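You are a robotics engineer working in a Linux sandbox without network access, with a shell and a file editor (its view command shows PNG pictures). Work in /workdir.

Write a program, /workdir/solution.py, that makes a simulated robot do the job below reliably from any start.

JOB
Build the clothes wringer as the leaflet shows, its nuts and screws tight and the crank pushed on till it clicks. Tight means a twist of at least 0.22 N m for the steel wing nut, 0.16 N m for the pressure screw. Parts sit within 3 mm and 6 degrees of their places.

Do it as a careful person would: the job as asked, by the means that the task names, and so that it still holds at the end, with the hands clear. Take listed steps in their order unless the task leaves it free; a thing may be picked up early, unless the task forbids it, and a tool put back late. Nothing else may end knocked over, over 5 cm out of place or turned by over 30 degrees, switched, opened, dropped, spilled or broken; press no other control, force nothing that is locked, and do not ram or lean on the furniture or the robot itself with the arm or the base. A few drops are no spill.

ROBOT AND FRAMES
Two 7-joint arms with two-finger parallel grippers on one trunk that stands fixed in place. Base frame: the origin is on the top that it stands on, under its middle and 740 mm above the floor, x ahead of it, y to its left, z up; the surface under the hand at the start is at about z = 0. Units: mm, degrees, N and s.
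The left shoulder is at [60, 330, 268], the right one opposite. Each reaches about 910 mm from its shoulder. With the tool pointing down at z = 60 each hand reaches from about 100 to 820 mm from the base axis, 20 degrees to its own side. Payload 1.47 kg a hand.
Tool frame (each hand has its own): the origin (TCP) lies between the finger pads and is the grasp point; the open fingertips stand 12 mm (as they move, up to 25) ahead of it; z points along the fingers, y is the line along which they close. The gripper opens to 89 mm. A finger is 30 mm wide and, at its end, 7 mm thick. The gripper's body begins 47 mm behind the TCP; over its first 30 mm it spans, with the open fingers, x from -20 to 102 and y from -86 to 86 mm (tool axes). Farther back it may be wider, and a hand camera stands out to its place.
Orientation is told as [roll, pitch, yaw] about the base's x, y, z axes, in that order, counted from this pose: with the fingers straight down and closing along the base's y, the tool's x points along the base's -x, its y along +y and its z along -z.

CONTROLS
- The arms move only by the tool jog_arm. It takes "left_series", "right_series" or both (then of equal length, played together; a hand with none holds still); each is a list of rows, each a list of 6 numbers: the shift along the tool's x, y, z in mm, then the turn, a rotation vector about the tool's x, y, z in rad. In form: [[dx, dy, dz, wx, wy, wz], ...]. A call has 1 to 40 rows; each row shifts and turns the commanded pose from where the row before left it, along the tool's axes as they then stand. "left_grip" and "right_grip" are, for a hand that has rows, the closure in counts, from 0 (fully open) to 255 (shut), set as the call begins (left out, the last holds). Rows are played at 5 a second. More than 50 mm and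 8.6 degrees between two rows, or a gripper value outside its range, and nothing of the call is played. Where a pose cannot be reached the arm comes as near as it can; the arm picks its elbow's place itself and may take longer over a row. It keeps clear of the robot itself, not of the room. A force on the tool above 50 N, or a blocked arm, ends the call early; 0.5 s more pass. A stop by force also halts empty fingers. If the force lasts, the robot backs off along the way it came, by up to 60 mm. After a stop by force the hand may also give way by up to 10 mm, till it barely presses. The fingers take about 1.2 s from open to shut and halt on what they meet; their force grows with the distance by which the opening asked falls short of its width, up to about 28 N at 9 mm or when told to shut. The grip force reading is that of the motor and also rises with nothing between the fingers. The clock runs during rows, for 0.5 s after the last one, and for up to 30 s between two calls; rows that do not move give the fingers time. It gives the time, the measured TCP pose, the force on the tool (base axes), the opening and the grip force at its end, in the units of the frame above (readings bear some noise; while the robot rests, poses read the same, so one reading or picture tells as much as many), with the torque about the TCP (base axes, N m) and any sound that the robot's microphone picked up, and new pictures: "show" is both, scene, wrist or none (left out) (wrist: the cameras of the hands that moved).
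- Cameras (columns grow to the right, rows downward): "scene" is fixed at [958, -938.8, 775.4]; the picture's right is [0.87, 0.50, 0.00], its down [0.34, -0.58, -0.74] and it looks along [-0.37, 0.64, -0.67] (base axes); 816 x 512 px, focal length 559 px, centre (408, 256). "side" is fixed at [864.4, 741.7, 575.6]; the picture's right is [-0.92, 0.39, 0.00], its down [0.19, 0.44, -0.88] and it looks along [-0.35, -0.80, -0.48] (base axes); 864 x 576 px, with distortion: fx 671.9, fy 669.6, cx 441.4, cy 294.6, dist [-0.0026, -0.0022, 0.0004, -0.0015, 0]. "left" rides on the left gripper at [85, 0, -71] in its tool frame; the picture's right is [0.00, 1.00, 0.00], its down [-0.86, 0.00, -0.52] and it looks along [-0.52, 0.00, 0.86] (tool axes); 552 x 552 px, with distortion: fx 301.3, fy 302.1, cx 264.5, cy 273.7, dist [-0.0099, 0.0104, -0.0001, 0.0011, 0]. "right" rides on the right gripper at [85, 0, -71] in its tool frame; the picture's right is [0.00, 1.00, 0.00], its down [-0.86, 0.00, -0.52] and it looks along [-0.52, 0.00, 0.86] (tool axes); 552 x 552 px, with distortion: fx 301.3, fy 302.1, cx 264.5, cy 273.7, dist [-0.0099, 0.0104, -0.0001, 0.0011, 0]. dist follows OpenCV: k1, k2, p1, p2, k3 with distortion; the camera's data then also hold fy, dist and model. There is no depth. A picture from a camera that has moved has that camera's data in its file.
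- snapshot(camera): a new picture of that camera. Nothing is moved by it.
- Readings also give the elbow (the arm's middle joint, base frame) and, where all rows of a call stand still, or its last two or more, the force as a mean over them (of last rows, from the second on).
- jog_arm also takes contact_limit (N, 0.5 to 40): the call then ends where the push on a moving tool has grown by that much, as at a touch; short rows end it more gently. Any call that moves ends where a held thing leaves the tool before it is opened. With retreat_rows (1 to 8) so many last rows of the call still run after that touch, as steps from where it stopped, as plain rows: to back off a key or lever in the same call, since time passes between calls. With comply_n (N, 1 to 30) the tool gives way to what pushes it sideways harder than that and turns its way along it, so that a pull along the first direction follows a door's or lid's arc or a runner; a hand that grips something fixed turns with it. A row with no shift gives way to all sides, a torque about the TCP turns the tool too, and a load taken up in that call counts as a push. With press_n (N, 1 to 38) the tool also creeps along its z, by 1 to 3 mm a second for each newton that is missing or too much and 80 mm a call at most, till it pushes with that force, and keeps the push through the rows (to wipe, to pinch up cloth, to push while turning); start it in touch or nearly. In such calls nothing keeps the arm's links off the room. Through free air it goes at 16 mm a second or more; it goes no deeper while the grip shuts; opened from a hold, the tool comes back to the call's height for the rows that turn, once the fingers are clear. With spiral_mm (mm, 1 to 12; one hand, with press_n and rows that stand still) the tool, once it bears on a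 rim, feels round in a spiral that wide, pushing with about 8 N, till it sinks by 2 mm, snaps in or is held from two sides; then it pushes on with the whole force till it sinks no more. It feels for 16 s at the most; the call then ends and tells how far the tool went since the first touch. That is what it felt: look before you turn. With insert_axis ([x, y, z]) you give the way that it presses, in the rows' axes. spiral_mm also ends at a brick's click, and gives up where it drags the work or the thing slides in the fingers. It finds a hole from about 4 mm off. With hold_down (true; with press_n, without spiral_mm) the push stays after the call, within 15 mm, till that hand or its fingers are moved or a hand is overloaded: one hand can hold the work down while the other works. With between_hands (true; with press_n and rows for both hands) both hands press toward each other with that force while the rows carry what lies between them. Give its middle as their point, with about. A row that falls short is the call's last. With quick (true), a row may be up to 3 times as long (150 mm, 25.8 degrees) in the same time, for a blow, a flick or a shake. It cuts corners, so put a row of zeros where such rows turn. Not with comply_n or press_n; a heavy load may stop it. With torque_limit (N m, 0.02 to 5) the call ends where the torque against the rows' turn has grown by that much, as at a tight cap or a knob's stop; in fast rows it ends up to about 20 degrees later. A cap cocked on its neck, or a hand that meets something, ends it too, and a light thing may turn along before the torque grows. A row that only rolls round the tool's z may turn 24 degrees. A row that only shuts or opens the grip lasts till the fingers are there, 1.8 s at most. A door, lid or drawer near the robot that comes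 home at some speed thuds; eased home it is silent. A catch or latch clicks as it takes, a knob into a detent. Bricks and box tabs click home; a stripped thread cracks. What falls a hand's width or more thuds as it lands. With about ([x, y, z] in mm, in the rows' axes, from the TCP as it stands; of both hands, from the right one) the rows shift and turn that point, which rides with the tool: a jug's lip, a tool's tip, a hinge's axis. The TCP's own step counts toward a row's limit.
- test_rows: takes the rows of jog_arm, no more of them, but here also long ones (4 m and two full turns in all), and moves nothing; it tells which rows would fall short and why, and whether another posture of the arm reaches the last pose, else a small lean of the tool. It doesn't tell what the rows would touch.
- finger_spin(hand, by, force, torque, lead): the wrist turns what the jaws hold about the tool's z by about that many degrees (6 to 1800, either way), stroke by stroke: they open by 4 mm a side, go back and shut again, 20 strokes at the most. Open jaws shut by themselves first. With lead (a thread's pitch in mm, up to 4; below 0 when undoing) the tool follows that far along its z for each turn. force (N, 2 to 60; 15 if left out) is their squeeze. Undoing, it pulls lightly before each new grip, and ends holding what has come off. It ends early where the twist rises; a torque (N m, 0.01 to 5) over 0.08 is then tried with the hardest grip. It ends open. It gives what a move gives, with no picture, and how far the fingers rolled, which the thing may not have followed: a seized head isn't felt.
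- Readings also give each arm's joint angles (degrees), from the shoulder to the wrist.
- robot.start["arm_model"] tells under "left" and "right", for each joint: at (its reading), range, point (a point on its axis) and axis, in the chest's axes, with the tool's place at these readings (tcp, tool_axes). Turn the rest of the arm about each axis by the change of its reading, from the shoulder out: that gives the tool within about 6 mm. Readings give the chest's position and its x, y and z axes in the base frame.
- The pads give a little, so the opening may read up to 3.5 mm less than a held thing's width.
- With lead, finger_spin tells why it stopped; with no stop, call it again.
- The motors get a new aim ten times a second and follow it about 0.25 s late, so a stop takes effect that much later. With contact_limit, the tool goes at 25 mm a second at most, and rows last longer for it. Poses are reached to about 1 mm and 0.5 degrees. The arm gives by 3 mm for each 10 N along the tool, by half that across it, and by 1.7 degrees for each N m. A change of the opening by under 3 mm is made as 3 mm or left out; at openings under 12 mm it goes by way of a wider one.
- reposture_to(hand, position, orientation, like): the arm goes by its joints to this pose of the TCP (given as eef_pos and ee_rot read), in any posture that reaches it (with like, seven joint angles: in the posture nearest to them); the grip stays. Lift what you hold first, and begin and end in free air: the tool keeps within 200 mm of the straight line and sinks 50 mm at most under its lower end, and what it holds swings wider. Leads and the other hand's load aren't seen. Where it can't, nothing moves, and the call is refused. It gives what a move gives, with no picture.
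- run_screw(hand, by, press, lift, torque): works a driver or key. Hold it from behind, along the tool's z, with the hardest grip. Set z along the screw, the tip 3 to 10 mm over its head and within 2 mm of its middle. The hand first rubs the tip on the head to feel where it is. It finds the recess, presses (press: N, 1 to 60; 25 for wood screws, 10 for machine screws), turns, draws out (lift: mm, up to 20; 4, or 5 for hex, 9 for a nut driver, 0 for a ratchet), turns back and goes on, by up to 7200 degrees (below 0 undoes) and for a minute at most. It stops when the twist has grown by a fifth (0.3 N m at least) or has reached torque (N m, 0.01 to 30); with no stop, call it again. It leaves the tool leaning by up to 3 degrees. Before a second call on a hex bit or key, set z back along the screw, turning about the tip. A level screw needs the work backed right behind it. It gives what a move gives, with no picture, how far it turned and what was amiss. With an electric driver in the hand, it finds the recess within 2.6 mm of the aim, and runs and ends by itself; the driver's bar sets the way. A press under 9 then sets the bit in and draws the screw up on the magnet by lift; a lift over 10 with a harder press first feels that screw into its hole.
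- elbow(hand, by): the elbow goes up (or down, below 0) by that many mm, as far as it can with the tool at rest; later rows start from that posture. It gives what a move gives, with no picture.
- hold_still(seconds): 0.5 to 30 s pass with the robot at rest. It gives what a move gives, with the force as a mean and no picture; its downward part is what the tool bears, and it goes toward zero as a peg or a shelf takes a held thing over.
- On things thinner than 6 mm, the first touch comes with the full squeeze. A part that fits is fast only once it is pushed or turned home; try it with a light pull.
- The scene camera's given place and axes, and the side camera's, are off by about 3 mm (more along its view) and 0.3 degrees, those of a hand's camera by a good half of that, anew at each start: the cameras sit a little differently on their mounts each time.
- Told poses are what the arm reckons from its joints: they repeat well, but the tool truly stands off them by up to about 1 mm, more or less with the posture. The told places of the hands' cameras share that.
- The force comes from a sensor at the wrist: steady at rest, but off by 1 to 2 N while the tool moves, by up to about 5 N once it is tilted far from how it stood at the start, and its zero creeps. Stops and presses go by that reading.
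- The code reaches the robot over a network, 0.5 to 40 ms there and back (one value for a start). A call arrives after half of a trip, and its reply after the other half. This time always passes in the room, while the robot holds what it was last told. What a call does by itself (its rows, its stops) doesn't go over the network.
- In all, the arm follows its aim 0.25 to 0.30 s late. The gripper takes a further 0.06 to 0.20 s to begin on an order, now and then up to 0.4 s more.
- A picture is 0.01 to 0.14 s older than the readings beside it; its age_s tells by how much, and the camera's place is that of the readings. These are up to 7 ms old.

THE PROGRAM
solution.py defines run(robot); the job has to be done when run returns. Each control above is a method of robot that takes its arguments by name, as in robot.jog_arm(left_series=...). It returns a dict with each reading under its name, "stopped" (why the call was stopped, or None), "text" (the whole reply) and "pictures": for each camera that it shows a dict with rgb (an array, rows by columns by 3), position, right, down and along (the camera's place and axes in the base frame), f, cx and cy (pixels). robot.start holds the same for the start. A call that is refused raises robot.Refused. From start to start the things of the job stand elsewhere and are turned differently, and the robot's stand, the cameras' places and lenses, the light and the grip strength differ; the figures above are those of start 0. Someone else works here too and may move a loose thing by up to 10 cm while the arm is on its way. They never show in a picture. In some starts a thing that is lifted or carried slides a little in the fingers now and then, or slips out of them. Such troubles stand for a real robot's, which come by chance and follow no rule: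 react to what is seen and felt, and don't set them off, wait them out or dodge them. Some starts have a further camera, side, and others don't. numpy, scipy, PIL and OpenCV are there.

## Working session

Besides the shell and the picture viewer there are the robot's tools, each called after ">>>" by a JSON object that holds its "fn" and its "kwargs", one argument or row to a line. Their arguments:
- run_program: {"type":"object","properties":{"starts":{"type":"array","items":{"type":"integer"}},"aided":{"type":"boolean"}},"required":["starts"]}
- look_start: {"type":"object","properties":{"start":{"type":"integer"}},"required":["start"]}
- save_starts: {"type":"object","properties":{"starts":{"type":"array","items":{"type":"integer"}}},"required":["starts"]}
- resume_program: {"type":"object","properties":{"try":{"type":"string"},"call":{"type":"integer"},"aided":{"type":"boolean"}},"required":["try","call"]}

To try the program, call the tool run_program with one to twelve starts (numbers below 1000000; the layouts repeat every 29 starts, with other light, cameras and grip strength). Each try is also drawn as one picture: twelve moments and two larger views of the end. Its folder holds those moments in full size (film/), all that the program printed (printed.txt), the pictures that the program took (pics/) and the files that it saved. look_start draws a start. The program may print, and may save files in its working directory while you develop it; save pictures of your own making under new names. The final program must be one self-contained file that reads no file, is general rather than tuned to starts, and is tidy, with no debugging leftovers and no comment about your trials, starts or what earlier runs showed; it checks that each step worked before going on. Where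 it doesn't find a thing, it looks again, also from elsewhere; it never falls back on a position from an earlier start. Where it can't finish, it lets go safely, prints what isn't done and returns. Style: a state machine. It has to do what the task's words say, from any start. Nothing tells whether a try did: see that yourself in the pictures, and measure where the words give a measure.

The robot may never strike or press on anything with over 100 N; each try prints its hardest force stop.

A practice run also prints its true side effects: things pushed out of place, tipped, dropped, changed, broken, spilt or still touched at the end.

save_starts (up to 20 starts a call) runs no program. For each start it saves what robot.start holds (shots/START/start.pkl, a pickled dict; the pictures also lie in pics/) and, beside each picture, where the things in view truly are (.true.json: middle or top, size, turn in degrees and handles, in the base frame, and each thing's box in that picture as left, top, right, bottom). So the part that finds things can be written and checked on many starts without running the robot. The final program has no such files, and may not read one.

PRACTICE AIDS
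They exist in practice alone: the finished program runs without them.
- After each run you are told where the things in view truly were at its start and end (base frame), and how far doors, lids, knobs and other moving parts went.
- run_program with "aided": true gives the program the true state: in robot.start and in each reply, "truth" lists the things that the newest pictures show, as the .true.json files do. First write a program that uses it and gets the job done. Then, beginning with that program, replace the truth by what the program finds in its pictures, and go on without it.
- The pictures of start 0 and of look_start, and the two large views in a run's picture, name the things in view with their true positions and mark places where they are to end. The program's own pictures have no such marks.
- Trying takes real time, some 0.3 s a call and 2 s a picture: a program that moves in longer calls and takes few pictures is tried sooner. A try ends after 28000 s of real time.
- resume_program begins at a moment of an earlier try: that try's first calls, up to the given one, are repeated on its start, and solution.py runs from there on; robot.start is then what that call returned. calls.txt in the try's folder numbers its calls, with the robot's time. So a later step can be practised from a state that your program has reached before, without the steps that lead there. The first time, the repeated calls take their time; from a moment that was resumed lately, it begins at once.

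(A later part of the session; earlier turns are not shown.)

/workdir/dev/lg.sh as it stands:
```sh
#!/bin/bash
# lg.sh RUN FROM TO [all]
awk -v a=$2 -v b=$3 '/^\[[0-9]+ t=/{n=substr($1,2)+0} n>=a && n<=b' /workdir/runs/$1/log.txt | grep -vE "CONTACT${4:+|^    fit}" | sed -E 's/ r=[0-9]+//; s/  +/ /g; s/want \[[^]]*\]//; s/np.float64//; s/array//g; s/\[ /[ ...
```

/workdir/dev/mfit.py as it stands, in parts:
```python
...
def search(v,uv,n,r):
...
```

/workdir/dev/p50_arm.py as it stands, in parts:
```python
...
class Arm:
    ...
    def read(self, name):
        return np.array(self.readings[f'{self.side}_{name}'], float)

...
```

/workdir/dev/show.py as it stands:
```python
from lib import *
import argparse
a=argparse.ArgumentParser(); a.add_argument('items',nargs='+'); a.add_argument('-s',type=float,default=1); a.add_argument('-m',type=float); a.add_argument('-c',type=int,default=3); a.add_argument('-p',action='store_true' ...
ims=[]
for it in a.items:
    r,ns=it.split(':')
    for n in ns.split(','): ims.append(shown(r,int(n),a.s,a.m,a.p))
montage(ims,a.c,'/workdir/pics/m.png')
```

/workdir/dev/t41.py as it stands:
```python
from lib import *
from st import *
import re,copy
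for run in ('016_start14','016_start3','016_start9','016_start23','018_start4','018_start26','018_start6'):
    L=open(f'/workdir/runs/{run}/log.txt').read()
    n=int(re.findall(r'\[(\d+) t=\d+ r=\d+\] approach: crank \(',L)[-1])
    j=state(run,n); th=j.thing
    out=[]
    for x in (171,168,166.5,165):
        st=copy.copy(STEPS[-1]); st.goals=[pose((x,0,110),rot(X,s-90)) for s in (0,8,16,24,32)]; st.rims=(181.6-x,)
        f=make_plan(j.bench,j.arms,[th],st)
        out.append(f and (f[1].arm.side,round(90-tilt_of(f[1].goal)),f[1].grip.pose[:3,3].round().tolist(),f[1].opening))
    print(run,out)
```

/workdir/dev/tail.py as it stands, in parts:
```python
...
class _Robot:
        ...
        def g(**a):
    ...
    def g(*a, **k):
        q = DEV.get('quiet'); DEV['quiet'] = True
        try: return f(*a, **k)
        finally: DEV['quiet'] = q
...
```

```bash
cd /workdir/dev; sed -i 's/j=state(run,n); th=j.thing/j=state(run,n); th=j.thing; j.bench.failed=[]/' t41.py; python t41.py
```

```text
016_start14 [('right', 8, [0.0, 19.0, 22.0], 24.0), ('right', 8, [0.0, 19.0, 22.0], 24.0), ('right', 8, [0.0, 19.0, 22.0], 24.0), ('right', 8, [0.0, 19.0, 22.0], 24.0)]
016_start3 [('right', 8, [0.0, 19.0, 22.0], 24.0), ('right', 8, [0.0, 19.0, 22.0], 24.0), ('right', 8, [0.0, 19.0, 22.0], 24.0), ('right', 8, [0.0, 19.0, 22.0], 24.0)]
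016_start9 [('right', 8, [0.0, 19.0, 22.0], 24.0), ('right', 8, [0.0, 19.0, 22.0], 24.0), ('right', 8, [0.0, 19.0, 22.0], 24.0), ('right', 8, [0.0, 19.0, 22.0], 24.0)]
016_start23 [('right', 8, [0.0, 19.0, 22.0], 24.0), ('right', 8, [0.0, 19.0, 22.0], 24.0), ('right', 8, [0.0, 19.0, 22.0], 24.0), ('right', 8, [0.0, 19.0, 22.0], 24.0)]
018_start4 [('right', 16, [0.0, 19.0, 22.0], 24.0), ('right', 16, [0.0, 19.0, 22.0], 24.0), ('right', 16, [0.0, 19.0, 22.0], 24.0), ('right', 24, [0.0, 20.0, 22.0], 24.0)]
018_start26 [('right', 8, [0.0, 19.0, 22.0], 24.0), ('right', 8, [0.0, 19.0, 22.0], 24.0), ('right', 8, [0.0, 19.0, 22.0], 24.0), ('right', 8, [0.0, 19.0, 22.0], 24.0)]
018_start6 [('right', 16, [0.0, 19.0, 22.0], 24.0), ('right', 16, [0.0, 19.0, 22.0], 24.0), ('right', 16, [0.0, 19.0, 22.0], 24.0), ('right', 24, [0.0, 20.0, 22.0], 24.0)]
```

```bash
cd /workdir/dev; cat > t42.py <<'E'
import numpy as np
def unit(v): return v/np.maximum(np.linalg.norm(v,axis=-1,keepdims=True),1e-9)
class H:
    def __init__(s,sig,dof,depth,slope,play=.8):
        r=np.random.default_rng(0)
        s.g=(r.standard_t(dof,size=(900,2)) if dof else r.normal(size=(900,2)))*sig; s.w=np.ones(900); s.t=[]; s.depth=depth; s.slope=slope; s.play=play
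    def miss(s,o): return np.linalg.norm(s.g[:,None]-o,axis=-1)/s.play
    def caught(s,o,h,sl):
        m=s.miss(o[None])[:,0]; s.w*=1.05-1/(1+m**6)
        s.w*=1+s.slope*np.tanh(2.5*unit(s.g-o)@sl)
        for om,lv in s.t: s.w*=1+s.depth*np.tanh((om-m)*(lv-h)/2)
        s.t.append((m,h))
    def best(s):
        t=s.g[:300]; return t[np.argmax(s.w@(1/(1+s.miss(t)**6)))]
def sim(mk,true,ch,n=250):
    r=np.random.default_rng(1); out=[]
    for _ in range(n):
        c=r.normal(size=2)*true; h=mk(); w=np.zeros(2)
        for k in range(14):
            o=w+r.normal(size=2)*.5; d=np.linalg.norm(o-c)
            if d<1.0: break
            ht=np.clip((d-1)*1.6,0,ch)+r.normal()*.4
            sl=(.3*unit(c-o) if d<1+ch/1.6 else 0)+r.normal(size=2)*.2
            h.caught(o,ht,sl); w=h.best()
        out.append(k)
    out=np.array(out); return 'mean %.1f >7 %.2f >11 %.2f'%(out.mean(),(out>7).mean(),(out>11).mean())
for name,mk in dict(now=lambda:H((1.2,1),0,0,.7),wide=lambda:H((2,1.1),0,0,.7),t4=lambda:H((1.2,1),4,0,.7),t4d=lambda:H((1.2,1),4,.6,.7),wided=lambda:H((2,1.1),0,.6,.7),t3d=lambda:H((1.3,1),3,.6,.7),t4dw=lambda:H((1.7,1),4,.6,.7)).items():
    print(name,'| crank',sim(mk,(1.8,.9),3.5),'| small',sim(mk,(.9,.9),0.5),'| mid',sim(mk,(1.3,1.3),0.5),flush=True)
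E
time python t42.py
```

```text
now | crank mean 2.7 >7 0.10 >11 0.04 | small mean 1.8 >7 0.06 >11 0.02 | mid mean 4.5 >7 0.27 >11 0.19
wide | crank mean 2.6 >7 0.06 >11 0.02 | small mean 2.9 >7 0.12 >11 0.09 | mid mean 4.9 >7 0.27 >11 0.17
t4 | crank mean 2.7 >7 0.07 >11 0.03 | small mean 2.0 >7 0.08 >11 0.04 | mid mean 4.4 >7 0.25 >11 0.17
t4d | crank mean 2.4 >7 0.05 >11 0.02 | small mean 2.7 >7 0.12 >11 0.09 | mid mean 4.2 >7 0.20 >11 0.18
wided | crank mean 2.2 >7 0.04 >11 0.03 | small mean 3.2 >7 0.16 >11 0.12 | mid mean 5.5 >7 0.34 >11 0.28
t3d | crank mean 2.4 >7 0.05 >11 0.04 | small mean 2.7 >7 0.12 >11 0.10 | mid mean 4.7 >7 0.26 >11 0.22
t4dw | crank mean 2.5 >7 0.05 >11 0.02 | small mean 3.0 >7 0.15 >11 0.12 | mid mean 4.9 >7 0.29 >11 0.26
real	4m47.867s
user	3m42.787s
sys	1m5.080s
```

```bash
cd /workdir/dev; grep -n -B12 -A3 "frame is no longer" ../runs/018_start26/log.txt | cut -c1-170; ./lg.sh 018_start15 0 400 | grep -vE "spin -?[0-9]+ w [0-9.]+ *$" | cut -c1-150 | awk '/screw/{f=1} f' | head -120
```

```text
159-    fit v125 board d [ 1.45 -0.17 -0.04 -0.2   0.21  0.07] like 0.99
160-    fit v125 board d [-0.33  0.07 -0.79  0.91  0.08  0.02] like 0.98
161-    fit v125 board d [ 0.34 -0.17 -0.21 -0.01 -0.16 -0.02] like 0.97
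162-    TRUTH board in frame [426.  -42.4  20.6] yaw -176.0 tilt 0 minus mine [ 1.1 -1.3  0.2] frame err [ 1.4 -0.9] 87.9
163-[125 t=255 r=1276] take: near feed board 
164-[128 t=260 r=1309] carry: near feed board (45.5, array([ 0.3 ,  0.3 , -1.2 , -0.04,  0.08, -0.01]))
165-    fit v130 board d [-0.    1.06 -1.37 -0.01  0.31 -0.01] like 0.85
166-    fit v130 board d [-0.2   1.1  -1.47  0.22  0.31 -0.01] like 0.86
167-    fit v130 frame d [-0.02 -0.34  0.02  0.01 -0.01 -0.16] like 0.48
168-    fit v132 board d [ 0.1  -0.04  0.17  0.07 -0.06 -0.  ] like 0.82
169-    fit v132 board d [-0.22  0.03 -0.07  0.81 -0.01 -0.  ] like 0.82
170-    fit v132 frame d [ 0.39  0.3   0.02 -0.02  0.    0.01] like 0.16
171:Setback: the frame is no longer where it was
172-[132 t=269 r=1364] recover: near feed board 
173-[134 t=272 r=1381] carry: near feed board (45.5, array([ 0.5 ,  0.2 , -1.5 ,  0.  ,  0.03, -0.04]))
174-    fit v136 board d [ 0.14 -0.13  0.07  0.1  -0.    0.04] like 0.91
 fit v25 screw d [0.49 -0.25 -0. 0.01 0. 0.34] like 0.46
 fit v27 screw d [0.46 -0.23 0. 0.02 -0.01 1.46] like 0.50
 fit v27 nut d [-0.12 0.06 -0. -0. -0. -0.3] like 0.54
 fit v25 nut d [-0. -0.04 -0. 0.01 0.01 0.1] like 0.44
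 fit v25 spring d [0.21 -0. -0. -0. 0.01 0.] like 0.55
 fit v25 spring d [-0.1 -0.05 -0. 0. -0. 0.] like 0.54
 took in [('beam', 1.07, [525.0, 141.0, 22.0]), ('board', 1.1, [480.0, 225.0, 22.0]), ('bar', 0.83, [524.0, 72.0, 20.0]), ('pan', (1.0), [523.0, 4.0, 
[27 t=69] choose: top beam 
[27 t=69] approach: top beam ('right', ([-20. , 0. , 16.93]), (0.0), 68.0, 0.0, True, 0)
 fit v29 beam d [-0.05 -0.11 2.09 -0.38 -0.22 -0.01] like 1.00
 fit v29 beam d [-0.17 -0.1 1.85 -0.2 -0.21 -0.] like 1.00
 fit v29 beam d [-0.29 0.03 0.2 0.01 0.1 -0.] like 0.99
 fit v31 beam d [0.28 0.22 1.26 -0.29 -0.12 -0.03] like 0.92
 fit v31 beam d [0.26 0.16 1.31 0.12 -0.18 -0.02] like 0.93
 fit v31 beam d [-0.25 -0.1 0.47 -0.01 0.24 -0.03] like 0.93
 TRUTH beam in frame [333.2 -111.9 22.2] yaw 180.0 tilt 0 minus mine [0.6 0.9 -0.5] frame err [0. 1.1] 97.6
[31 t=80] take: top beam 
[34 t=86] carry: top beam (53.9, ([0. , 0. , -1.8 , 0. , 0.04, -0.01]))
 fit v36 beam d [-0.29 -0.25 0.26 0.02 0.15 -0.03] like 0.81
 fit v36 beam d [-0.22 -0.23 0.21 -0.09 0.19 -0.01] like 0.80
 fit v36 frame d [-0.2 -0.16 0.43 0.03 0.02 -0.11] like 0.51
 fit v39 beam d [0.17 -0.04 0.05 0.02 0.01 -0.03] like 0.80
 fit v39 beam d [-0.37 -0.03 -0.03 -0.09 -0.07 -0.03] like 0.80
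 fit v39 frame d [0. 0. 0. 0. 0. 0.] like -1.00
 t96 h 27.9/28.4 off [-0.1 -0.7 -0.]  F [0. 0. 0.1] T [0. 0. 0.] 
 t97 h 27.0/27.2 off [-0.8 0.3 -0.]  F [-0.1 0.1 0.2] T [0. 0.01 -0.] 
 t99 h 25.5/26.0 off [0.8 -0.2 -0.]  F [-0.1 0. 0.1] T [-0.02 0. -0.] 
[42 t=99] insert: top beam 
 STOP t100 h 24.7/24.7 off [-0.1 -0.3 -0.]  F [0.6 0.3 0.5] T [-0.02 -0.06 0.03] 
 t101 h 24.3/23.6 off [0.3 -0.5 -0.]  F [1.5 0.2 2.2] T [0.06 0.16 -0.07] 
 t102 h 22.4/22.5 off [0.3 0.8 0.2]  F [2.5 -0.1 1.1] T [-0.01 -0.12 0.01] 
 t104 h 19.7/19.5 off [0.4 -0.2 0.2]  F [1. 0. 0.3] T [0.02 -0.03 0.02] 
 t106 h 3.7/4.0 off [0.8 -0.2 -0.]  F [0.3 -0.1 0.1] T [-0.01 0.01 -0.01] 
 STOP t108 h 1.0/1.1 off [0.5 -0.4 -0.]  F [-0. 0.3 0.3] T [-0. 0. 0.03] 
 t109 h 0.7/-0.1 off [0.4 -0.3 0.2]  F [-0.2 0.9 3.5] T [-0.06 -0.07 0.03] 
[49 t=109] let_go: top beam 
[51 t=112] check: top beam 
 fit v53 beam d [-0.15 -1.14 1.16 0.34 0.08 0.01] like 0.84
 fit v53 beam d [-0.17 -1.18 1.24 0.31 0.07 0.01] like 0.84
 INSPECT top beam like 0.84 [-0.15 -1.14 1.16 0.34 0.08 0.01]
 TRUTH beam in frame [-0.1 -1. 192.] yaw -82.0 tilt 0 minus mine [1. -0. -0.] frame err [0. 1.1] 97.6
[53 t=114] choose: right pressure screw 
[53 t=114] approach: right pressure screw ('right', ([0. , 0. , 60.7]), 0.0, 21.4, 0.0, True, 0)
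 fit v55 screw d [1.37 -1.16 -0.43 -0.77 -0. 1.55] like 0.50
 fit v55 screw d [1.79 -1.04 0.59 -0.8 -0.22 0.82] like 0.50
 fit v55 screw d [-0.34 0.66 0.02 -0.01 -0.01 -0.18] like 0.47
 fit v57 screw d [-1.04 -0.03 -0.89 0.14 0.21 1.34] like 0.52
 fit v57 screw d [0.31 -0.01 0.29 0.03 -0.44 0.71] like 0.50
 fit v57 screw d [-0.36 0.02 0.02 -0.01 -0.01 -0.21] like 0.51
 TRUTH screw in frame [-133.2 -137.6 29.] yaw 90.0 tilt 0 minus mine [0.5 -59.6 25.] frame err [0. 1.1] 97.6
[57 t=119] take: right pressure screw 
[60 t=125] carry: right pressure screw (8.0, ([0. , 0.1 , -0.4 , -0.02, 0.01, 0.]))
 fit v62 screw d [-0.81 0.38 -0.68 -0. -0.22 0.] like 0.43
 fit v62 frame d [-0.34 0.19 0.04 0.06 0.01 -0.] like 0.43
 fit v62 beam d [-0.04 -0.8 1.12 -0.01 0.03 -0.12] like 0.85
 fit v64 screw d [-0.18 -0.01 -0.18 0.01 0.02 -0.] like 0.28
 fit v64 frame d [0.51 0.41 0.07 0.02 -0.01 -0.07] like 0.50
 fit v64 beam d [-0.13 -0.26 0.14 -0.01 -0. 0.07] like 0.76
 t132 h 29.3/29.4 off [-0.8 -1. 0.]  F [0.1 -0.1 -0.] T [-0.02 0. -0.] 
 t133 h 28.2/28.2 off [-0. 0.3 0.]  F [0. -0.1 -0.1] T [0. 0. 0.] 
 t134 h 26.8/27.0 off [0.3 0.1 0.]  F [0.2 -0.1 0.] T [0.02 0.01 -0.] 
[67 t=134] insert: right pressure screw 
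 STOP t137 h 22.8/22.8 off [0. 0. 0.]  F [0.2 0.2 2.7] T [-0. 0.03 -0.] 
 t138 h 22.8/21.7 off [0. 0. 0.]  F [0.3 0.5 2.8] T [0.03 -0.04 0.] 
[69 t=138] try_beside: right pressure screw 
 t140 h 27.3/27.3 off [0.1 0. 0.]  F [0.2 0. -0.1] T [-0. -0.02 0.] 
 t141 h 26.7/27.2 off [0.1 1.2 0.]  F [0.1 0. -0.1] T [0.02 0.04 -0.] 
 t142 h 25.7/26.0 off [-0.9 1.1 0.]  F [0.1 -0.1 -0.1] T [-0.02 0.01 -0.01] 
 t143 h 24.4/24.8 off [0.3 0.1 0.]  F [0.2 0. -0.1] T [0.01 0.02 -0.] 
[73 t=143] insert: right pressure screw 
 t145 h 22.0/20.8 off [-1.3 0.6 0.]  F [-0.2 -0.6 1.8] T [-0.07 0.01 -0.] 
 t146 h 22.0/20.8 off [-1.2 0.7 0.]  F [-0.4 -0.9 2.1] T [-0.07 0.06 -0.01] 
 t147 h 19.0/19.8 off [0.3 1.8 0.]  F [-0.6 -0.6 1.6] T [0.01 0.04 -0.] 
 t149 h 12.4/12.3 off [-0.5 0.3 0.]  F [0.2 0.2 0.1] T [-0.04 0.02 -0.] 
 STOP t151 h 6.9/6.9 off [-0.5 0.8 0.]  F [0. 0. -0.] T [-0.01 -0.01 -0.01] 
 t152 h 5.4/5.8 off [-0.3 0.8 0.]  F [0.2 -0.2 -0.5] T [0.01 -0.07 0.] 
 STOP t153 h 5.2/5.3 off [-0.3 0.5 0.]  F [0. -0.1 0.6] T [-0. -0.1 0.02] 
 t154 h 5.2/4.1 off [-0.4 0.5 0.]  F [-0. 0.4 2.8] T [0.02 -0.25 0.02] 
[81 t=154] thread: right pressure screw 
[88 t=176] try_beside: right pressure screw 
 fit v90 screw d [-0.17 -0. 0.22 0.01 -0.02 0.] like -1.00
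[93 t=181] insert: right pressure screw 
[95 t=184] thread: right pressure screw 
[100 t=196] tighten: right pressure screw 
 #133 jog_arm stopped in row 9 (right hand): the torque grew by the amount asked; the commanded pose is now the measured one []
[138 t=308] let_go: right pressure screw 
[140 t=311] check: right pressure screw 
 fit v142 screw d [-0.92 -0.08 0.07 -0.23 -0.05 -0.02] like 0.58
 fit v142 screw d [-3.12 -0.31 -2.13 -0.26 0.48 -0.12] like 0.55
 INSPECT right pressure screw like 1.37 [-0.92 -0.08 0.07 -0.23 -0.05 -0.02]
 TRUTH screw in frame [-133.2 -137.6 29.] yaw 90.0 tilt 0 minus mine [146.3 -56.5 -146.] frame err [0. 1.1] 97.6
[142 t=313] choose: left pressure screw 
[142 t=313] approach: left pressure screw ('right', ([0. , 0. , 60.7]), 0.0, 21.4, 0.0, True, 0)
 fit v144 screw d [0.23 -0.25 -0.17 -0.35 -0.06 0.34] like 0.46
 fit v144 screw d [0.32 0.29 -0.32 0.4 -0.3 0.49] like 0.47
 fit v144 screw d [-0.09 -0.23 -0.02 0.01 -0.01 -0.26] like 0.46
 fit v146 screw d [-1.1 0.01 -0.65 0.04 0.4 -0.29] like 0.47
 fit v146 screw d [0.07 0.04 0.02 0.08 -0.46 0.13] like 0.44
 fit v146 screw d [-0.21 -0.03 -0.01 0. -0.01 -0.18] like 0.45
 TRUTH screw in frame [-133.2 -137.6 29.] yaw 90.0 tilt 0 minus mine [0.5 0.5 25.] frame err [0. 1.1] 97.6
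[146 t=320] take: left pressure screw 
[149 t=326] carry: left pressure screw (8.0, ([0. , 0.3 , -0.1 , -0.05, 0.01, 0.]))
 fit v151 screw d [-0.56 0.21 -0.69 -0. -0.56 0.] like 0.52
 fit v151 frame d [-0.23 0.25 0.3 -0.01 0.01 -0.05] like 0.48
 fit v151 beam d [1.68 0.1 0.85 -0.03 0.03 -0.25] like 0.61
 fit v153 screw d [0.2 -0.14 -0.2 -0.02 -0.46 0.] like 0.29
 fit v153 frame d [-0.74 -0.11 0.25 0. 0.04 0.1] like 0.46
 fit v153 beam d [0.53 0.11 0.22 -0.03 -0.01 -0.09] like 0.53
 t333 h 30.1/29.4 off [0.8 0.1 0.]  F [0.1 0.1 -0.1] T [-0.01 -0.03 -0.01] 
 t334 h 27.8/28.2 off [-0.2 0.5 0.]  F [0.1 0.1 -0.1] T [0.01 0.01 -0.] 
 t336 h 26.7/27.0 off [0.8 -0.2 0.]  F [0.2 -0. 0.] T [0. -0.01 -0.01] 
[156 t=336] insert: left pressure screw 
 t338 h 21.1/21.0 off [-1. -0.4 0.]  F [-0.2 -0.2 0.1] T [-0.02 0. -0.] 
 t340 h 13.0/12.5 off [0.4 -0.1 0.]  F [-0.5 0.1 0.1] T [-0.03 -0. -0.] 
 STOP t342 h 5.5/5.5 off [-0.6 0.6 0.]  F [-0.9 0.8 0.3] T [-0.05 -0.1 -0.01] 
 t343 h 5.5/4.4 off [-0.6 0.6 0.]  F [-1.7 2. 2.] T [-0.04 -0.09 0.03] 
 t345 h 5.4/3.3 off [-0.7 0.6 0.]  F [-0.2 1.8 3.7] T [-0.01 -0.19 0.01] 
[161 t=345] thread: left pressure screw 
[168 t=367] try_beside: left pressure screw 
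[172 t=372] insert: left pressure screw 
```

```bash
cd /workdir/dev; ./lg.sh 018_start15 81 106 x | cut -c1-150 | head -50;  ./lg.sh 018_start15 161 185 x | cut -c1-150 | head -45; ./lg.sh 018_start15 186 400 x | grep -E "^\[|INSP|TRUTH|END"
```

```text
[81 t=154] thread: right pressure screw 
 t158 h 4.9/3.7 off [1. 1.4 -0.]  F [4.6 2.2 4.1] T [-0.02 -0.06 0.04] spin 86 w 8.0
 t161 h 4.6/3.3 off [2. 0.4 -0.]  F [2.9 -3.7 2.3] T [-0.01 -0.04 0.04] spin 172 w 8.0
 t165 h 4.4/2.9 off [0.6 -0.5 0.]  F [-0.3 -2.6 2.8] T [0.02 -0.03 0.04] spin 258 w 8.0
 t166 h 6.2/7.6 off [1.3 -0.6 0.]  F [-3.5 -5. -3.] T [-0.27 0.17 0.04] spin 258 w 8.0
 t167 h 6.3/7.6 off [1.3 -0.6 0.]  F [-3.1 -4.8 -2.9] T [-0.27 0.18 0.03] spin 258 w 8.0
 t175 h 7.9/7.6 off [1. 1.1 0.]  F [-3.9 0.2 -0.8] T [-0.01 0.18 -0.] spin -0 w 8.0
 t176 h 5.7/4.4 off [0.7 0.7 0.]  F [-2.9 1. 0.7] T [0.02 0.08 -0.] spin -0 w 8.0
[88 t=176] try_beside: right pressure screw 
 t177 h 10.4/10.2 off [2.2 1.2 0.]  F [-1.3 0.6 -0.6] T [0.01 0.09 -0.01] spin -0 w 8.0
 t179 h 10.6/10.1 off [0.4 2.1 -0.]  F [0.7 -0.4 0.2] T [-0.05 0.02 -0.01] spin -0 w 8.0
 t180 h 9.3/8.9 off [-1.7 1.2 -0.]  F [1. 0. 0.1] T [0.03 -0.03 0.01] spin -0 w 8.0
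 t181 h 8.0/7.7 off [-1.6 0.2 -0.]  F [0.4 0.3 0.1] T [-0.03 0.04 -0.] spin -0 w 8.0
[93 t=181] insert: right pressure screw 
 STOP t183 h 5.4/5.4 off [-1.3 0.3 -0.]  F [0.2 0.1 1.] T [-0.04 -0.1 0.] spin -0 w 8.0
 t184 h 5.4/4.3 off [-1.3 0.3 -0.]  F [0.1 0.4 2.8] T [0.02 -0.12 0.01] spin -0 w 8.0
[95 t=184] thread: right pressure screw 
 t187 h 5.0/3.9 off [0.4 1.8 -0.]  F [5.2 4.6 5.2] T [-0.08 -0.2 0.04] spin 86 w 8.0
 t191 h 4.5/3.5 off [1.8 -0. -0.]  F [4.4 -4.3 2.4] T [-0.03 -0. 0.04] spin 172 w 8.0
 t194 h 4.4/3.1 off [0.5 -0.4 0.]  F [-0.1 -3. 2.8] T [0.02 -0.03 0.03] spin 258 w 8.0
 t195 h 5.2/7.6 off [0.5 -0.3 0.]  F [-2.3 -3. -2.5] T [-0.12 0.14 0.02] spin 258 w 8.0
 t196 h 4.4/4.4 off [1.1 -0.8 0.]  F [-1.7 -1.8 1.3] T [-0.06 0.01 0.01] spin 258 w 8.0
[100 t=196] tighten: right pressure screw 
 t200 h 4.1/4.4 off [1.4 0.6 -0.]  F [0.1 0. 0.6] T [-0. 0.01 -0.] spin 78 w 45.8
 t206 h 3.3/3.8 off [1.3 -0.2 0.]  F [-0.1 0.8 0.6] T [-0.03 0.02 -0.01] spin 258 w 8.0
 t210 h 3.7/3.8 off [1.5 -0.3 -0.]  F [0.3 0. 0.7] T [-0.01 0.04 0.01] spin 78 w 45.8
 t215 h 3.1/3.2 off [1.5 -0.2 0.]  F [-0.2 0.1 0.5] T [0.01 0.02 -0.03] spin 258 w 8.0
 t219 h 3.1/3.2 off [1.2 -0.1 -0.]  F [0.3 -0.1 0.4] T [0.02 0.04 -0.] spin 78 w 45.8
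 t226 h 2.4/2.6 off [1.6 -0.2 0.]  F [0.5 0.3 0.5] T [0.02 0.02 -0.03] spin 258 w 8.0
 t230 h 2.4/2.6 off [1. -0.5 -0.]  F [0.4 0.2 0.6] T [-0.02 0.05 -0.] spin 78 w 45.8
 t237 h 1.6/1.9 off [1.4 -0.5 0.]  F [0.1 -0. 0.5] T [0.01 0.04 -0.] spin 258 w 8.0
 t240 h 1.9/1.9 off [1.7 0.4 -0.]  F [0.3 0.1 0.5] T [-0.02 0.04 -0.] spin 78 w 45.8
 t246 h 1.2/1.3 off [0.9 -0.5 0.]  F [-0. 0.1 0.6] T [-0.03 0.03 0.01] spin 258 w 8.0
 t249 h 0.8/1.3 off [1.6 -0.3 -0.]  F [0.3 0.1 0.6] T [-0. 0.03 -0.] spin 78 w 45.8
 t255 h 0.5/0.7 off [1.4 -0.1 0.]  F [-1. 2.6 1.] T [0.01 0.05 0.03] spin 258 w 8.0
 t258 h 0.5/0.7 off [1.9 0.1 -0.]  F [0.5 0.5 0.7] T [-0.06 0.06 -0.] spin 78 w 45.8
 t264 h -0.3/0.1 off [1.8 -0.1 0.]  F [0.5 0.1 0.8] T [-0.01 0.04 -0.01] spin 258 w 8.0
 t268 h 0.1/0.1 off [1.5 -0.1 -0.]  F [0.3 0.1 0.6] T [-0.01 0.03 0.01] spin 78 w 45.8
 t275 h -0.7/-0.6 off [1.6 0.3 0.]  F [0.5 0.4 0.6] T [-0.03 0.05 -0.03] spin 258 w 8.0
 t278 h -1.0/-0.6 off [1.4 -0.2 -0.]  F [0.4 0.1 0.5] T [0.01 0.06 0.01] spin 78 w 45.8
 t284 h -1.4/-1.0 off [2.1 -0.2 0.]  F [0. -0.1 0.6] T [-0.04 0.05 0.01] spin 258 w 8.0
 t287 h -1.1/-1.0 off [0.9 -0.1 -0.]  F [0.3 0.3 0.9] T [-0.03 0.06 -0.] spin 78 w 45.8
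 t294 h -1.4/-1.0 off [1.3 0.1 0.]  F [0.5 0.2 0.6] T [-0.04 0.03 0.01] spin 258 w 8.0
 t297 h -1.1/-1.0 off [2.1 0.1 -0.]  F [0.4 0.2 0.7] T [-0.03 0.05 0.01] spin 78 w 45.8
 #133 jog_arm stopped in row 9 (right hand): the torque grew by the amount asked; the commanded pose is now the measured one []
 STOP t301 h -1.1/-1.1 off [0.2 0.3 -0.]  F [-0.1 -0.6 0.7] T [-0.04 0.04 -0.14] spin 258 w 8.0
 t302 h -1.1/-1.0 off [0.4 0.4 -0.]  F [0.4 0.4 1.] T [-0.01 0.07 0.15] spin 163 w 8.0
 t304 h -1.2/-1.0 off [1.3 0. -0.]  F [-2.1 1. 0.7] T [-0.03 0.04 0.18] spin 165 w 8.0
 t305 h -1.2/-1.0 off [1.2 0.1 -0.]  F [-0.3 0.7 0.9] T [-0.02 0.02 0.19] spin 167 w 8.0
 t307 h -1.3/-1.0 off [1.3 0.1 -0.]  F [-0. 0.5 0.9] T [-0.03 0.02 0.2] spin 169 w 8.0
[161 t=345] thread: left pressure screw 
 t348 h 4.7/2.9 off [-0.1 1.8 -0.]  F [2.4 7. 5.6] T [-0.05 -0.05 0.04] spin 90 w 8.0
 t352 h 4.3/2.5 off [1.2 0.3 0.]  F [4. -0.8 3.8] T [-0.02 0.01 0.03] spin 181 w 8.0
 t355 h 3.9/2.1 off [-0.3 -0.5 0.]  F [-0.6 -3.5 2.8] T [0.02 -0.06 0.03] spin 271 w 8.0
 t357 h 6.1/7.1 off [0.1 -0. 0.]  F [-4. -4.5 -4.] T [-0.28 0.09 0.01] spin 271 w 8.0
 t358 h 6.1/7.1 off [0.1 -0. 0.]  F [-4. -4.4 -3.9] T [-0.3 0.11 0.01] spin 271 w 8.0
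 t366 h 6.7/7.1 off [-0.8 0.4 0.]  F [-6. -1.2 -3.7] T [-0.08 0.22 -0.04] spin 0 w 8.0
 t367 h 5.5/3.9 off [0.1 0.6 0.]  F [-3.6 -0.3 0.4] T [-0.04 0.09 -0.] spin 0 w 8.0
[168 t=367] try_beside: left pressure screw 
 t368 h 10.5/10.0 off [1.1 0.7 0.]  F [-1.7 -1.4 -0.8] T [-0.14 0.09 -0.] spin 0 w 8.0
 t370 h 10.1/9.9 off [-0.4 0.6 0.]  F [0.2 0.2 -0.1] T [-0.01 -0.04 -0.01] spin 0 w 8.0
 t371 h 8.9/8.7 off [-1. -0.3 0.]  F [0.4 0.4 0.1] T [-0. -0.02 0.] spin 0 w 8.0
 t372 h 8.0/7.5 off [-0.8 -0.6 0.]  F [0.1 0.2 -0.] T [-0.04 0.02 -0.01] spin 0 w 8.0
[172 t=372] insert: left pressure screw 
 STOP t373 h 5.4/5.4 off [-1. 0.1 0.]  F [0. 0.8 0.7] T [-0.03 -0.06 0.] spin 0 w 8.0
 t374 h 5.2/4.3 off [-1.1 0.2 0.]  F [1.3 3. 2.4] T [0.03 -0.24 0.01] spin 0 w 8.0
 t375 h 5.2/3.2 off [-1.1 -0.1 0.]  F [1.1 2.2 4.] T [0.02 -0.25 0.01] spin 0 w 8.0
[175 t=375] thread: left pressure screw 
 t379 h 4.5/2.8 off [-0.2 0.8 -0.]  F [4.2 7.3 6.] T [-0.06 -0.05 0.03] spin 90 w 8.0
 t383 h 4.2/2.4 off [1.1 -0.1 -0.]  F [4.3 -1. 4.] T [0. -0.01 0.03] spin 181 w 8.0
 t386 h 4.2/2.0 off [-0.2 0.4 0.]  F [-0.2 -1.2 3.6] T [-0. -0.08 0.03] spin 271 w 8.0
 t388 h 5.4/7.4 off [0. 0.3 0.]  F [-3.1 -3.5 -3.9] T [-0.3 0.06 0.04] spin 271 w 8.0
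 t389 h 4.5/4.2 off [-0. 0.3 0.]  F [-1.4 -2.4 -0.1] T [-0.15 0.06 0.01] spin 271 w 8.0
[180 t=389] tighten: left pressure screw 
 t392 h 4.6/4.5 off [1.6 0.9 -0.]  F [0.1 0.1 0.2] T [-0.02 0. -0.] spin 91 w 45.8
 t399 h 3.7/3.9 off [1.4 1. 0.]  F [0.3 0.2 0.3] T [-0.06 -0.03 -0.02] spin 272 w 8.0
 t402 h 3.8/3.9 off [0.5 -0. -0.]  F [0.2 0.1 0.2] T [-0.02 -0.01 0.01] spin 92 w 45.8
 t408 h 3.0/3.3 off [1. 0.6 0.]  F [0.1 0.5 0.4] T [-0.04 -0.01 -0.] spin 272 w 8.0
 t411 h 3.0/3.3 off [1. 0.3 -0.]  F [-0.2 0.1 0.5] T [-0.01 -0.06 0.] spin 92 w 45.8
 t418 h 2.3/2.6 off [0.1 0.4 0.]  F [-0.1 0.9 0.4] T [-0.04 0. -0.03] spin 272 w 8.0
 t421 h 3.0/2.6 off [1. 0.4 -0.]  F [-0.1 0.2 0.2] T [-0.03 -0.05 -0.] spin 92 w 45.8
 t428 h 2.4/2.0 off [0.7 0.5 0.]  F [0.3 0.6 0.4] T [-0.08 0.01 -0.02] spin 272 w 8.0
 t431 h 2.1/2.0 off [1. -0. -0.]  F [0.2 0.3 0.4] T [-0.04 0. -0.01] spin 92 w 45.8
 t438 h 1.6/1.4 off [0.3 0.9 0.]  F [0.4 0.3 0.4] T [-0.08 0. -0.02] spin 272 w 8.0
 t441 h 1.5/1.4 off [1.2 0.3 -0.]  F [0.2 0.5 0.3] T [-0.08 0.01 -0.] spin 92 w 45.8
 t448 h 0.9/0.8 off [0.3 0.6 0.]  F [-0.2 0.1 0.4] T [-0.05 -0.01 -0.] spin 272 w 8.0
 t451 h 0.9/0.8 off [0.6 0.6 -0.]  F [0. 0.3 0.3] T [-0.05 -0.02 0.01] spin 92 w 45.8
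 t458 h -0.1/0.1 off [0.8 0. 0.]  F [-0.1 0.2 0.5] T [-0.08 -0.04 -0.01] spin 272 w 8.0
 t461 h 0.3/0.1 off [1. 0.2 -0.]  F [0.1 0.4 0.2] T [-0.06 -0. -0.] spin 92 w 45.8
 t468 h -0.3/-0.5 off [0.2 0.7 0.]  F [0.1 0.4 0.5] T [-0.06 -0.01 0.02] spin 272 w 8.0
 t471 h -0.4/-0.5 off [1. 0.4 -0.]  F [0.1 0.3 0.5] T [-0.06 -0. -0.] spin 92 w 45.8
 t478 h -0.9/-1.0 off [0.3 0.3 0.]  F [0.3 1.3 0.4] T [-0.07 0.01 -0.04] spin 272 w 8.0
 t481 h -0.5/-1.0 off [1.5 0.5 -0.]  F [0.1 0.5 0.7] T [-0.08 -0.01 -0.] spin 92 w 45.8
 t488 h -1.4/-1.0 off [0.8 0.4 0.]  F [0.1 0.3 0.5] T [-0.05 0.02 0.01] spin 272 w 8.0
 t491 h -0.6/-1.0 off [0.3 1. -0.]  F [0.3 0.4 0.4] T [-0.06 0.02 -0.] spin 92 w 45.8
[218 t=502] let_go: left pressure screw 
[220 t=505] check: left pressure screw 
 INSPECT left pressure screw like 1.01 [0.17 -1.73 -2.07 -0.99 -3.06 1.53]
 TRUTH screw in frame [59.5 0.2 201.] yaw 166.0 tilt 0 minus mine [-0.4 1.5 26.] frame err [0. 1.1] 97.6
[222 t=507] choose: None 
[222 t=507] finish: None 
END ('finish', None) calls 223 t 511.0 real 2848
```

```bash
cd /workdir/dev; cat > t43.py <<'E'
import re,glob
for f in sorted(glob.glob('/workdir/runs/01[68]_start*/log.txt')):
    L=open(f).read().split('\n')
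    for i,l in enumerate(L):
        if re.match(r'\[\d+ t=.*\] thread',l):
            rows=[];k=i+1
            while not L[k].startswith('['):
                m=re.search(r' h (\S+)/(\S+) .* F \[([^\]]*)\]',L[k])
                if m: rows.append((float(m[1]),float(m[2]),[float(x) for x in m[3].split()]))
                k+=1
                if k>=len(L): break
            if len(rows)>3: print(f.split('/')[3][4:],l.split(': ')[1][:14].ljust(15),'h',rows[2][0],'Fz',rows[2][2][2],'-> rise %.1f'%(rows[3][0]-rows[2][0]),'F',rows[3][2],L[k].split('] ')[1].split(':')[0] if k<len(L) else '')
E
python t43.py
```

```text
start0 right wing nut  h 7.4 Fz 2.9 -> rise 0.0 F [2.0, 1.7, -2.2] try_beside
start0 right wing nut  h 7.3 Fz 4.5 -> rise 0.0 F [-0.5, 2.3, -3.4] tighten
start0 left wing nut   h 5.8 Fz 3.8 -> rise 0.0 F [-1.6, -0.0, -3.8] tighten
start0 right pressure  h 8.7 Fz 3.1 -> rise 0.0 F [-2.7, -4.7, -3.5] tighten
start0 left pressure   h 6.7 Fz 5.8 -> rise 0.0 F [-2.9, -6.8, -7.1] tighten
start1 right wing nut  h 6.7 Fz 3.7 -> rise 0.0 F [-1.6, -3.3, -4.6] tighten
start1 left wing nut   h 5.9 Fz 4.4 -> rise 0.0 F [-2.8, -1.7, -2.3] try_beside
start1 left wing nut   h 5.8 Fz 5.1 -> rise 0.0 F [-2.3, -4.4, -4.5] tighten
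start14 right wing nut  h 5.8 Fz 3.6 -> rise 0.0 F [3.9, 1.7, -4.2] tighten
start14 left wing nut   h 8.2 Fz 4.4 -> rise 0.0 F [-2.2, -1.7, -4.6] tighten
start14 right pressure  h 7.3 Fz 3.7 -> rise 0.0 F [-5.2, -7.6, -8.0] tighten
start14 left pressure   h 2.5 Fz 0.5 -> rise 0.0 F [7.0, 14.2, -11.2] tighten
start2 right wing nut  h 6.9 Fz 3.6 -> rise 1.9 F [-0.0, 0.0, -0.0] try_beside
start2 right wing nut  h 7.4 Fz 3.1 -> rise 2.4 F [0.0, 0.0, 0.1] try_beside
start23 right wing nut  h 6.7 Fz 5.3 -> rise 0.1 F [-4.4, 0.8, -2.7] tighten
start23 left wing nut   h 6.4 Fz 3.4 -> rise 0.0 F [-2.0, -2.2, -3.0] tighten
start23 right pressure  h 5.5 Fz 7.5 -> rise 0.0 F [2.7, -2.2, -2.3] try_beside
start23 right pressure  h 6.0 Fz 5.4 -> rise 0.0 F [2.1, -1.4, -4.4] tighten
start23 left pressure   h 4.8 Fz -1.2 -> rise 0.0 F [3.0, 8.1, -8.1] tighten
start26 right wing nut  h 6.8 Fz 4.3 -> rise 0.0 F [-1.4, -1.6, -4.4] tighten
start26 left wing nut   h 6.5 Fz 2.8 -> rise 0.0 F [-1.4, -5.4, -6.2] tighten
start26 right pressure  h 5.8 Fz 3.0 -> rise 0.0 F [-6.4, -7.0, -4.6] tighten
start26 left pressure   h 6.6 Fz 5.2 -> rise 0.1 F [-3.9, -3.4, -6.2] tighten
start3 right wing nut  h 8.3 Fz 3.5 -> rise 0.0 F [2.4, -0.2, -3.4] tighten
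start3 left wing nut   h 7.5 Fz 4.4 -> rise 0.1 F [2.4, 3.3, -5.0] tighten
start3 right pressure  h 2.1 Fz -3.0 -> rise 0.0 F [-2.9, -0.6, -6.8] tighten
start3 left pressure   h 6.3 Fz 3.2 -> rise 0.0 F [-2.8, -5.6, -5.5] tighten
start4 right wing nut  h 4.6 Fz 4.1 -> rise 0.1 F [-1.9, -1.6, -3.6] tighten
start4 left wing nut   h 3.5 Fz 1.4 -> rise 0.0 F [-0.9, -0.7, -4.6] tighten
start4 right pressure  h 7.2 Fz 3.7 -> rise 0.0 F [-3.8, -6.4, -6.6] tighten
start4 left pressure   h 3.4 Fz 0.3 -> rise 0.0 F [-7.6, -9.8, -8.4] tighten
start5 right wing nut  h 5.7 Fz 3.9 -> rise 0.1 F [-2.2, -2.0, -3.7] tighten
start5 left wing nut   h 6.5 Fz 4.5 -> rise 0.0 F [-1.2, -1.6, -4.3] tighten
start5 right pressure  h 6.2 Fz 0.7 -> rise 0.0 F [-4.4, -5.4, -5.0] tighten
start5 left pressure   h 5.8 Fz 4.6 -> rise 0.0 F [2.1, 1.7, -1.6] try_beside
start5 left pressure   h 5.9 Fz 6.6 -> rise 0.0 F [-3.1, -3.0, -5.2] tighten
start7 right wing nut  h 6.9 Fz 5.5 -> rise 0.0 F [-4.9, -1.5, -4.2] tighten
start7 left wing nut   h 6.6 Fz 5.0 -> rise 0.0 F [-2.5, -2.2, -2.8] tighten
start7 right pressure  h 3.9 Fz -1.5 -> rise 0.0 F [2.3, 1.3, -3.9] tighten
start7 left pressure   h 5.6 Fz 3.9 -> rise 0.1 F [1.7, -1.0, -3.0] tighten
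start9 right wing nut  h 6.0 Fz 4.8 -> rise 0.0 F [-1.3, -1.1, -4.4] tighten
start9 left wing nut   h 5.1 Fz 2.7 -> rise 0.0 F [-1.1, 2.2, -3.1] tighten
start9 right pressure  h 7.2 Fz 2.7 -> rise 0.0 F [-3.1, -3.4, -4.2] tighten
start9 left pressure   h 7.2 Fz 1.8 -> rise 0.0 F [-0.3, 4.2, -2.8] tighten
start10 right wing nut  h 4.9 Fz 3.4 -> rise 0.4 F [-2.0, -9.5, -7.8] tighten
start10 left wing nut   h 4.6 Fz 3.7 -> rise 0.0 F [-1.0, -5.4, -5.0] tighten
start15 right pressure  h 4.4 Fz 2.8 -> rise 1.8 F [-3.5, -5.0, -3.0] try_beside
start15 right pressure  h 4.4 Fz 2.8 -> rise 0.8 F [-2.3, -3.0, -2.5] tighten
start15 left pressure   h 3.9 Fz 2.8 -> rise 2.2 F [-4.0, -4.5, -4.0] try_beside
start15 left pressure   h 4.2 Fz 3.6 -> rise 1.2 F [-3.1, -3.5, -3.9] tighten
```

```bash
cd /workdir/dev; python show.py 018_start26:120 -s 1.5 ; ./lg.sh 018_start8 120 260 | grep -vE "fit v[0-9]+ frame" | cut -c1-150 | awk '/left saddle/{f=1} f' | head -90
```

```text
[148 t=293] choose: left saddle 
[148 t=293] approach: left saddle ('right', ([0. , -15. , 16.45]), (0.6), 47.0, 3.0, True, 0)
 fit v150 saddle d [0.21 0.09 0.79 0.94 0.02 -0.71] like 0.76
 fit v150 saddle d [0.15 -0.13 1. 0.85 -0.27 -0.57] like 0.76
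 fit v150 saddle d [-0.01 0.39 0.02 0.01 -0. 0.13] like 0.74
 fit v152 saddle d [0.14 -0.32 1.69 1.18 -0.12 -0.48] like 0.70
 fit v152 saddle d [0.07 -0.76 1.97 0.82 -0.15 -0.13] like 0.71
 fit v152 saddle d [-0.05 0.85 0.09 -0. 0.01 0.12] like 0.65
 TRUTH saddle in frame [-367.6 -3.1 17.8] yaw 95.0 tilt 0 minus mine [-0. 0.1 -0.1] frame err [-1.3 -0.3] 87.1
[152 t=299] take: left saddle 
[155 t=305] carry: left saddle (33.2, ([-0.3 , 0.2 , 0.3 , -0.02, -0.06, 0.]))
 fit v157 saddle d [-0.21 0.31 1.2 0.23 -0.22 0.05] like 0.38
 fit v159 saddle d [-0.04 0.21 -0.24 0.1 -0.11 0.07] like 0.32
 t315 h 66.5/66.1 off [0.1 -0.6 0.]  F [0.1 0. 0.1] T [-0.01 -0. 0.] 
 t316 h 65.3/64.9 off [-0.2 -0.6 0.]  F [0. -0. -0.] T [0.01 0.02 0.01] 
 t317 h 64.3/63.7 off [0.2 0.3 0.]  F [0.1 -0. -0.] T [0.02 0. -0.] 
[162 t=317] insert: left saddle 
 STOP t319 h 59.7/59.7 off [0. 0.9 0.]  F [0.1 0.7 0.9] T [0.03 0.01 -0.01] 
 t320 h 59.9/58.6 off [-0.1 0.7 0.]  F [0.9 1.7 2.3] T [0.12 -0. -0.02] 
 t322 h 59.5/57.5 off [-0.2 1.1 0.]  F [0.7 1. 3.5] T [0.07 -0.02 -0.01] 
[165 t=322] try_beside: left saddle 
 t323 h 63.8/64.0 off [-0.3 0.6 0.]  F [-0.1 -0.1 -0.] T [0. -0.04 0.] 
 t324 h 63.7/63.9 off [0.5 0.2 0.]  F [-0.2 -0.2 0.] T [0.04 -0.06 0.] 
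 t325 h 62.7/62.7 off [0.8 0.2 0.]  F [-0.2 -0.1 -0.1] T [0.05 -0.03 0.] 
 t326 h 61.5/61.5 off [0.2 -0.8 0.]  F [-0.2 -0.3 -0.] T [0.05 -0.07 0.] 
[169 t=326] insert: left saddle 
 STOP t328 h 58.8/58.7 off [1.7 1.3 0.]  F [-0.7 2.3 -0.8] T [0.12 -0.05 -0.03] 
 t329 h 58.9/57.7 off [1.8 1.3 0.]  F [0.2 2.1 0.2] T [0.16 -0.04 -0.03] 
 t331 h 57.6/56.6 off [0.8 1.4 0.]  F [0.6 2. 0.3] T [0.09 -0.03 -0.02] 
 t332 h 55.8/53.6 off [-0.4 1.3 0.]  F [0.4 2.2 1.7] T [0.13 -0.06 -0.05] 
 t333 h 55.8/53.6 off [-0.3 1.3 0.]  F [0.4 2.3 2.] T [0.17 -0.09 -0.05] 
 t334 h 54.5/53.6 off [0.6 1.3 0.]  F [-0.6 2.5 0.8] T [0.12 0.02 -0.03] 
 t338 h 4.9/4.1 off [0.7 1.3 0.]  F [-1.1 0.8 -0.2] T [0.03 -0.03 -0.01] 
 t339 h 3.9/3.0 off [0.7 1.3 0.]  F [-0.4 -0. 0.1] T [0.03 -0.04 0.] 
[177 t=339] let_go: left saddle 
[179 t=342] check: left saddle 
 elbow {'hand': 'right', 'by': 19.133812851077664} -> [34.9, -388.0, 559.3]
 fit v185 saddle d [-0.75 -0.61 1.5 0.62 -1.41 -0.97] like 0.61
 fit v185 saddle d [-0.5 -0.57 1.91 1.4 -1.82 -1.5] like 0.61
 INSPECT left saddle like 1.50 [-0.75 -0.61 1.5 0.62 -1.41 -0.97]
 TRUTH saddle in frame [118.8 1. 137.9] yaw -93.0 tilt 5 minus mine [-1. 0.8 1.6] frame err [-1.3 -0.3] 87.1
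[185 t=356] choose: right spring 
[185 t=356] approach: right spring ('right', ([0. , 0. , 42.46]), 0.0, 31.5, 30.0, True, 0)
 fit v188 spring d [-2.74 0.08 -0.34 -0.08 -0.16 -0.] like 0.55
 fit v188 spring d [-0.59 -0.33 0.78 -0.87 0.63 0.01] like 0.41
 fit v188 spring d [-0.05 0.11 -0.01 0.01 0.02 0.] like 0.54
 fit v190 spring d [-1.75 0.14 -0.54 -0.34 0.19 -0.] like 0.61
 fit v190 spring d [-1.8 0.04 -1.2 -0.29 -0.38 -0.] like 0.64
 fit v190 spring d [0.12 0.2 -0.03 -0.01 -0.01 0.] like 0.54
 TRUTH spring in frame [8.9 -164.5 15.6] yaw 91.0 tilt 0 minus mine [0. -0.3 12.] frame err [-1.3 -0.3] 87.1
[190 t=370] take: right spring 
[193 t=376] carry: right spring (17.7, ([0.1 , 0.4 , 0.1 , -0.05, 0. , 0.]))
 fit v195 spring d [0.06 -0.03 -3.53 -0.06 0.57 -0.] like 0.57
 fit v197 spring d [-0.35 0.04 -0.45 -0.09 0.3 -0.] like 0.58
 t382 h 49.8/50.4 off [0. -0.4 0.]  F [-0. 0.1 -0.] T [0. 0. 0.] 
 t384 h 48.5/49.2 off [0. -0.2 0.]  F [0.2 -0. 0.] T [0.04 0. -0.] 
 t385 h 47.6/48.0 off [-0.1 -0.2 0.]  F [0.1 0. 0.] T [0.02 0.03 -0.] 
[200 t=385] insert: right spring 
 t387 h 41.5/42.0 off [0.1 0.6 0.]  F [0. 0.4 -0.] T [-0.02 -0. 0.] 
 t389 h 29.1/30.0 off [0. -0.2 0.]  F [0.2 0.1 0.] T [0.01 0.04 0.01] 
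[202 t=389] let_go: right spring 
[204 t=392] check: right spring 
 fit v206 spring d [-2.94 -0.41 0.75 2.2 -3.06 0.01] like 0.52
 fit v206 spring d [-2.38 -2.93 -5.65 6.34 -5.21 0.03] like 0.58
 INSPECT right spring like 0.82 [-2.94 -0.41 0.75 2.2 -3.06 0.01]
 TRUTH spring in frame [-118.7 4.1 149.9] yaw 90.0 tilt 3 minus mine [-4.2 -0.5 11.9] frame err [-1.3 -0.3] 87.1
[206 t=396] choose: left spring 
[206 t=396] approach: left spring ('right', ([0. , 0. , 42.46]), 0.0, 31.5, 30.0, True, 0)
 fit v208 spring d [-0.44 0.28 -1.16 0.26 0.18 -0.] like 0.64
 fit v208 spring d [-0.21 0.27 -0.65 0.43 0.51 -0.] like 0.65
 fit v208 spring d [0.25 -0.15 -0.02 0.02 0.01 0.] like 0.65
 fit v210 spring d [-1.81 0.01 -0.14 0.24 0.29 0.] like 0.68
 fit v210 spring d [-0.06 0.18 0.41 0.55 -0.06 0.] like 0.61
 fit v210 spring d [-0.1 -0.16 0.04 0.04 0. -0.] like 0.59
 TRUTH spring in frame [12.9 -224.3 15.5] yaw 91.0 tilt 0 minus mine [-2. 0.3 12.] frame err [-1.3 -0.3] 87.1
[210 t=407] take: left spring 
[213 t=413] carry: left spring (17.7, ([-0.1 , 0.7 , 0.5 , -0.09, -0.03, 0.]))
 fit v215 spring d [0.29 -0.24 -0.88 -0.01 0.09 0.] like 0.48
 fit v217 spring d [0.19 -0.15 0.59 0. 0.29 -0.] like 0.50
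 t420 h 49.7/50.4 off [-0.5 -1.3 0.]  F [-0.3 -0. 0.1] T [-0.02 -0.04 0.] 
 t421 h 48.4/49.2 off [0.3 0.5 0.]  F [-0. -0.1 0.1] T [-0.02 -0.03 0.] 
 t422 h 47.3/48.0 off [-0.1 -0.6 0.]  F [-0.2 -0.1 -0.] T [0.01 -0.05 -0.01] 
[220 t=422] insert: left spring 
 t425 h 40.6/42.0 off [0.6 0.7 0.]  F [0. -0.2 0.1] T [0.02 -0.02 -0.01] 
 t426 h 29.3/30.0 off [0.1 -0.6 0.]  F [-0.1 0. 0.6] T [-0.01 0.01 -0.01] 
[222 t=426] let_go: left spring 
[224 t=429] check: left spring 
 elbow {'hand': 'right', 'by': 50.73381285107757} -> [40.1, -382.1, 561.1]
 fit v228 spring d [2.39 1.58 3.26 -1.03 0.94 -0.] like 0.25
 fit v228 spring d [-3.8 -1.84 4.76 -7.31 -2.84 0.01] like 0.31
```

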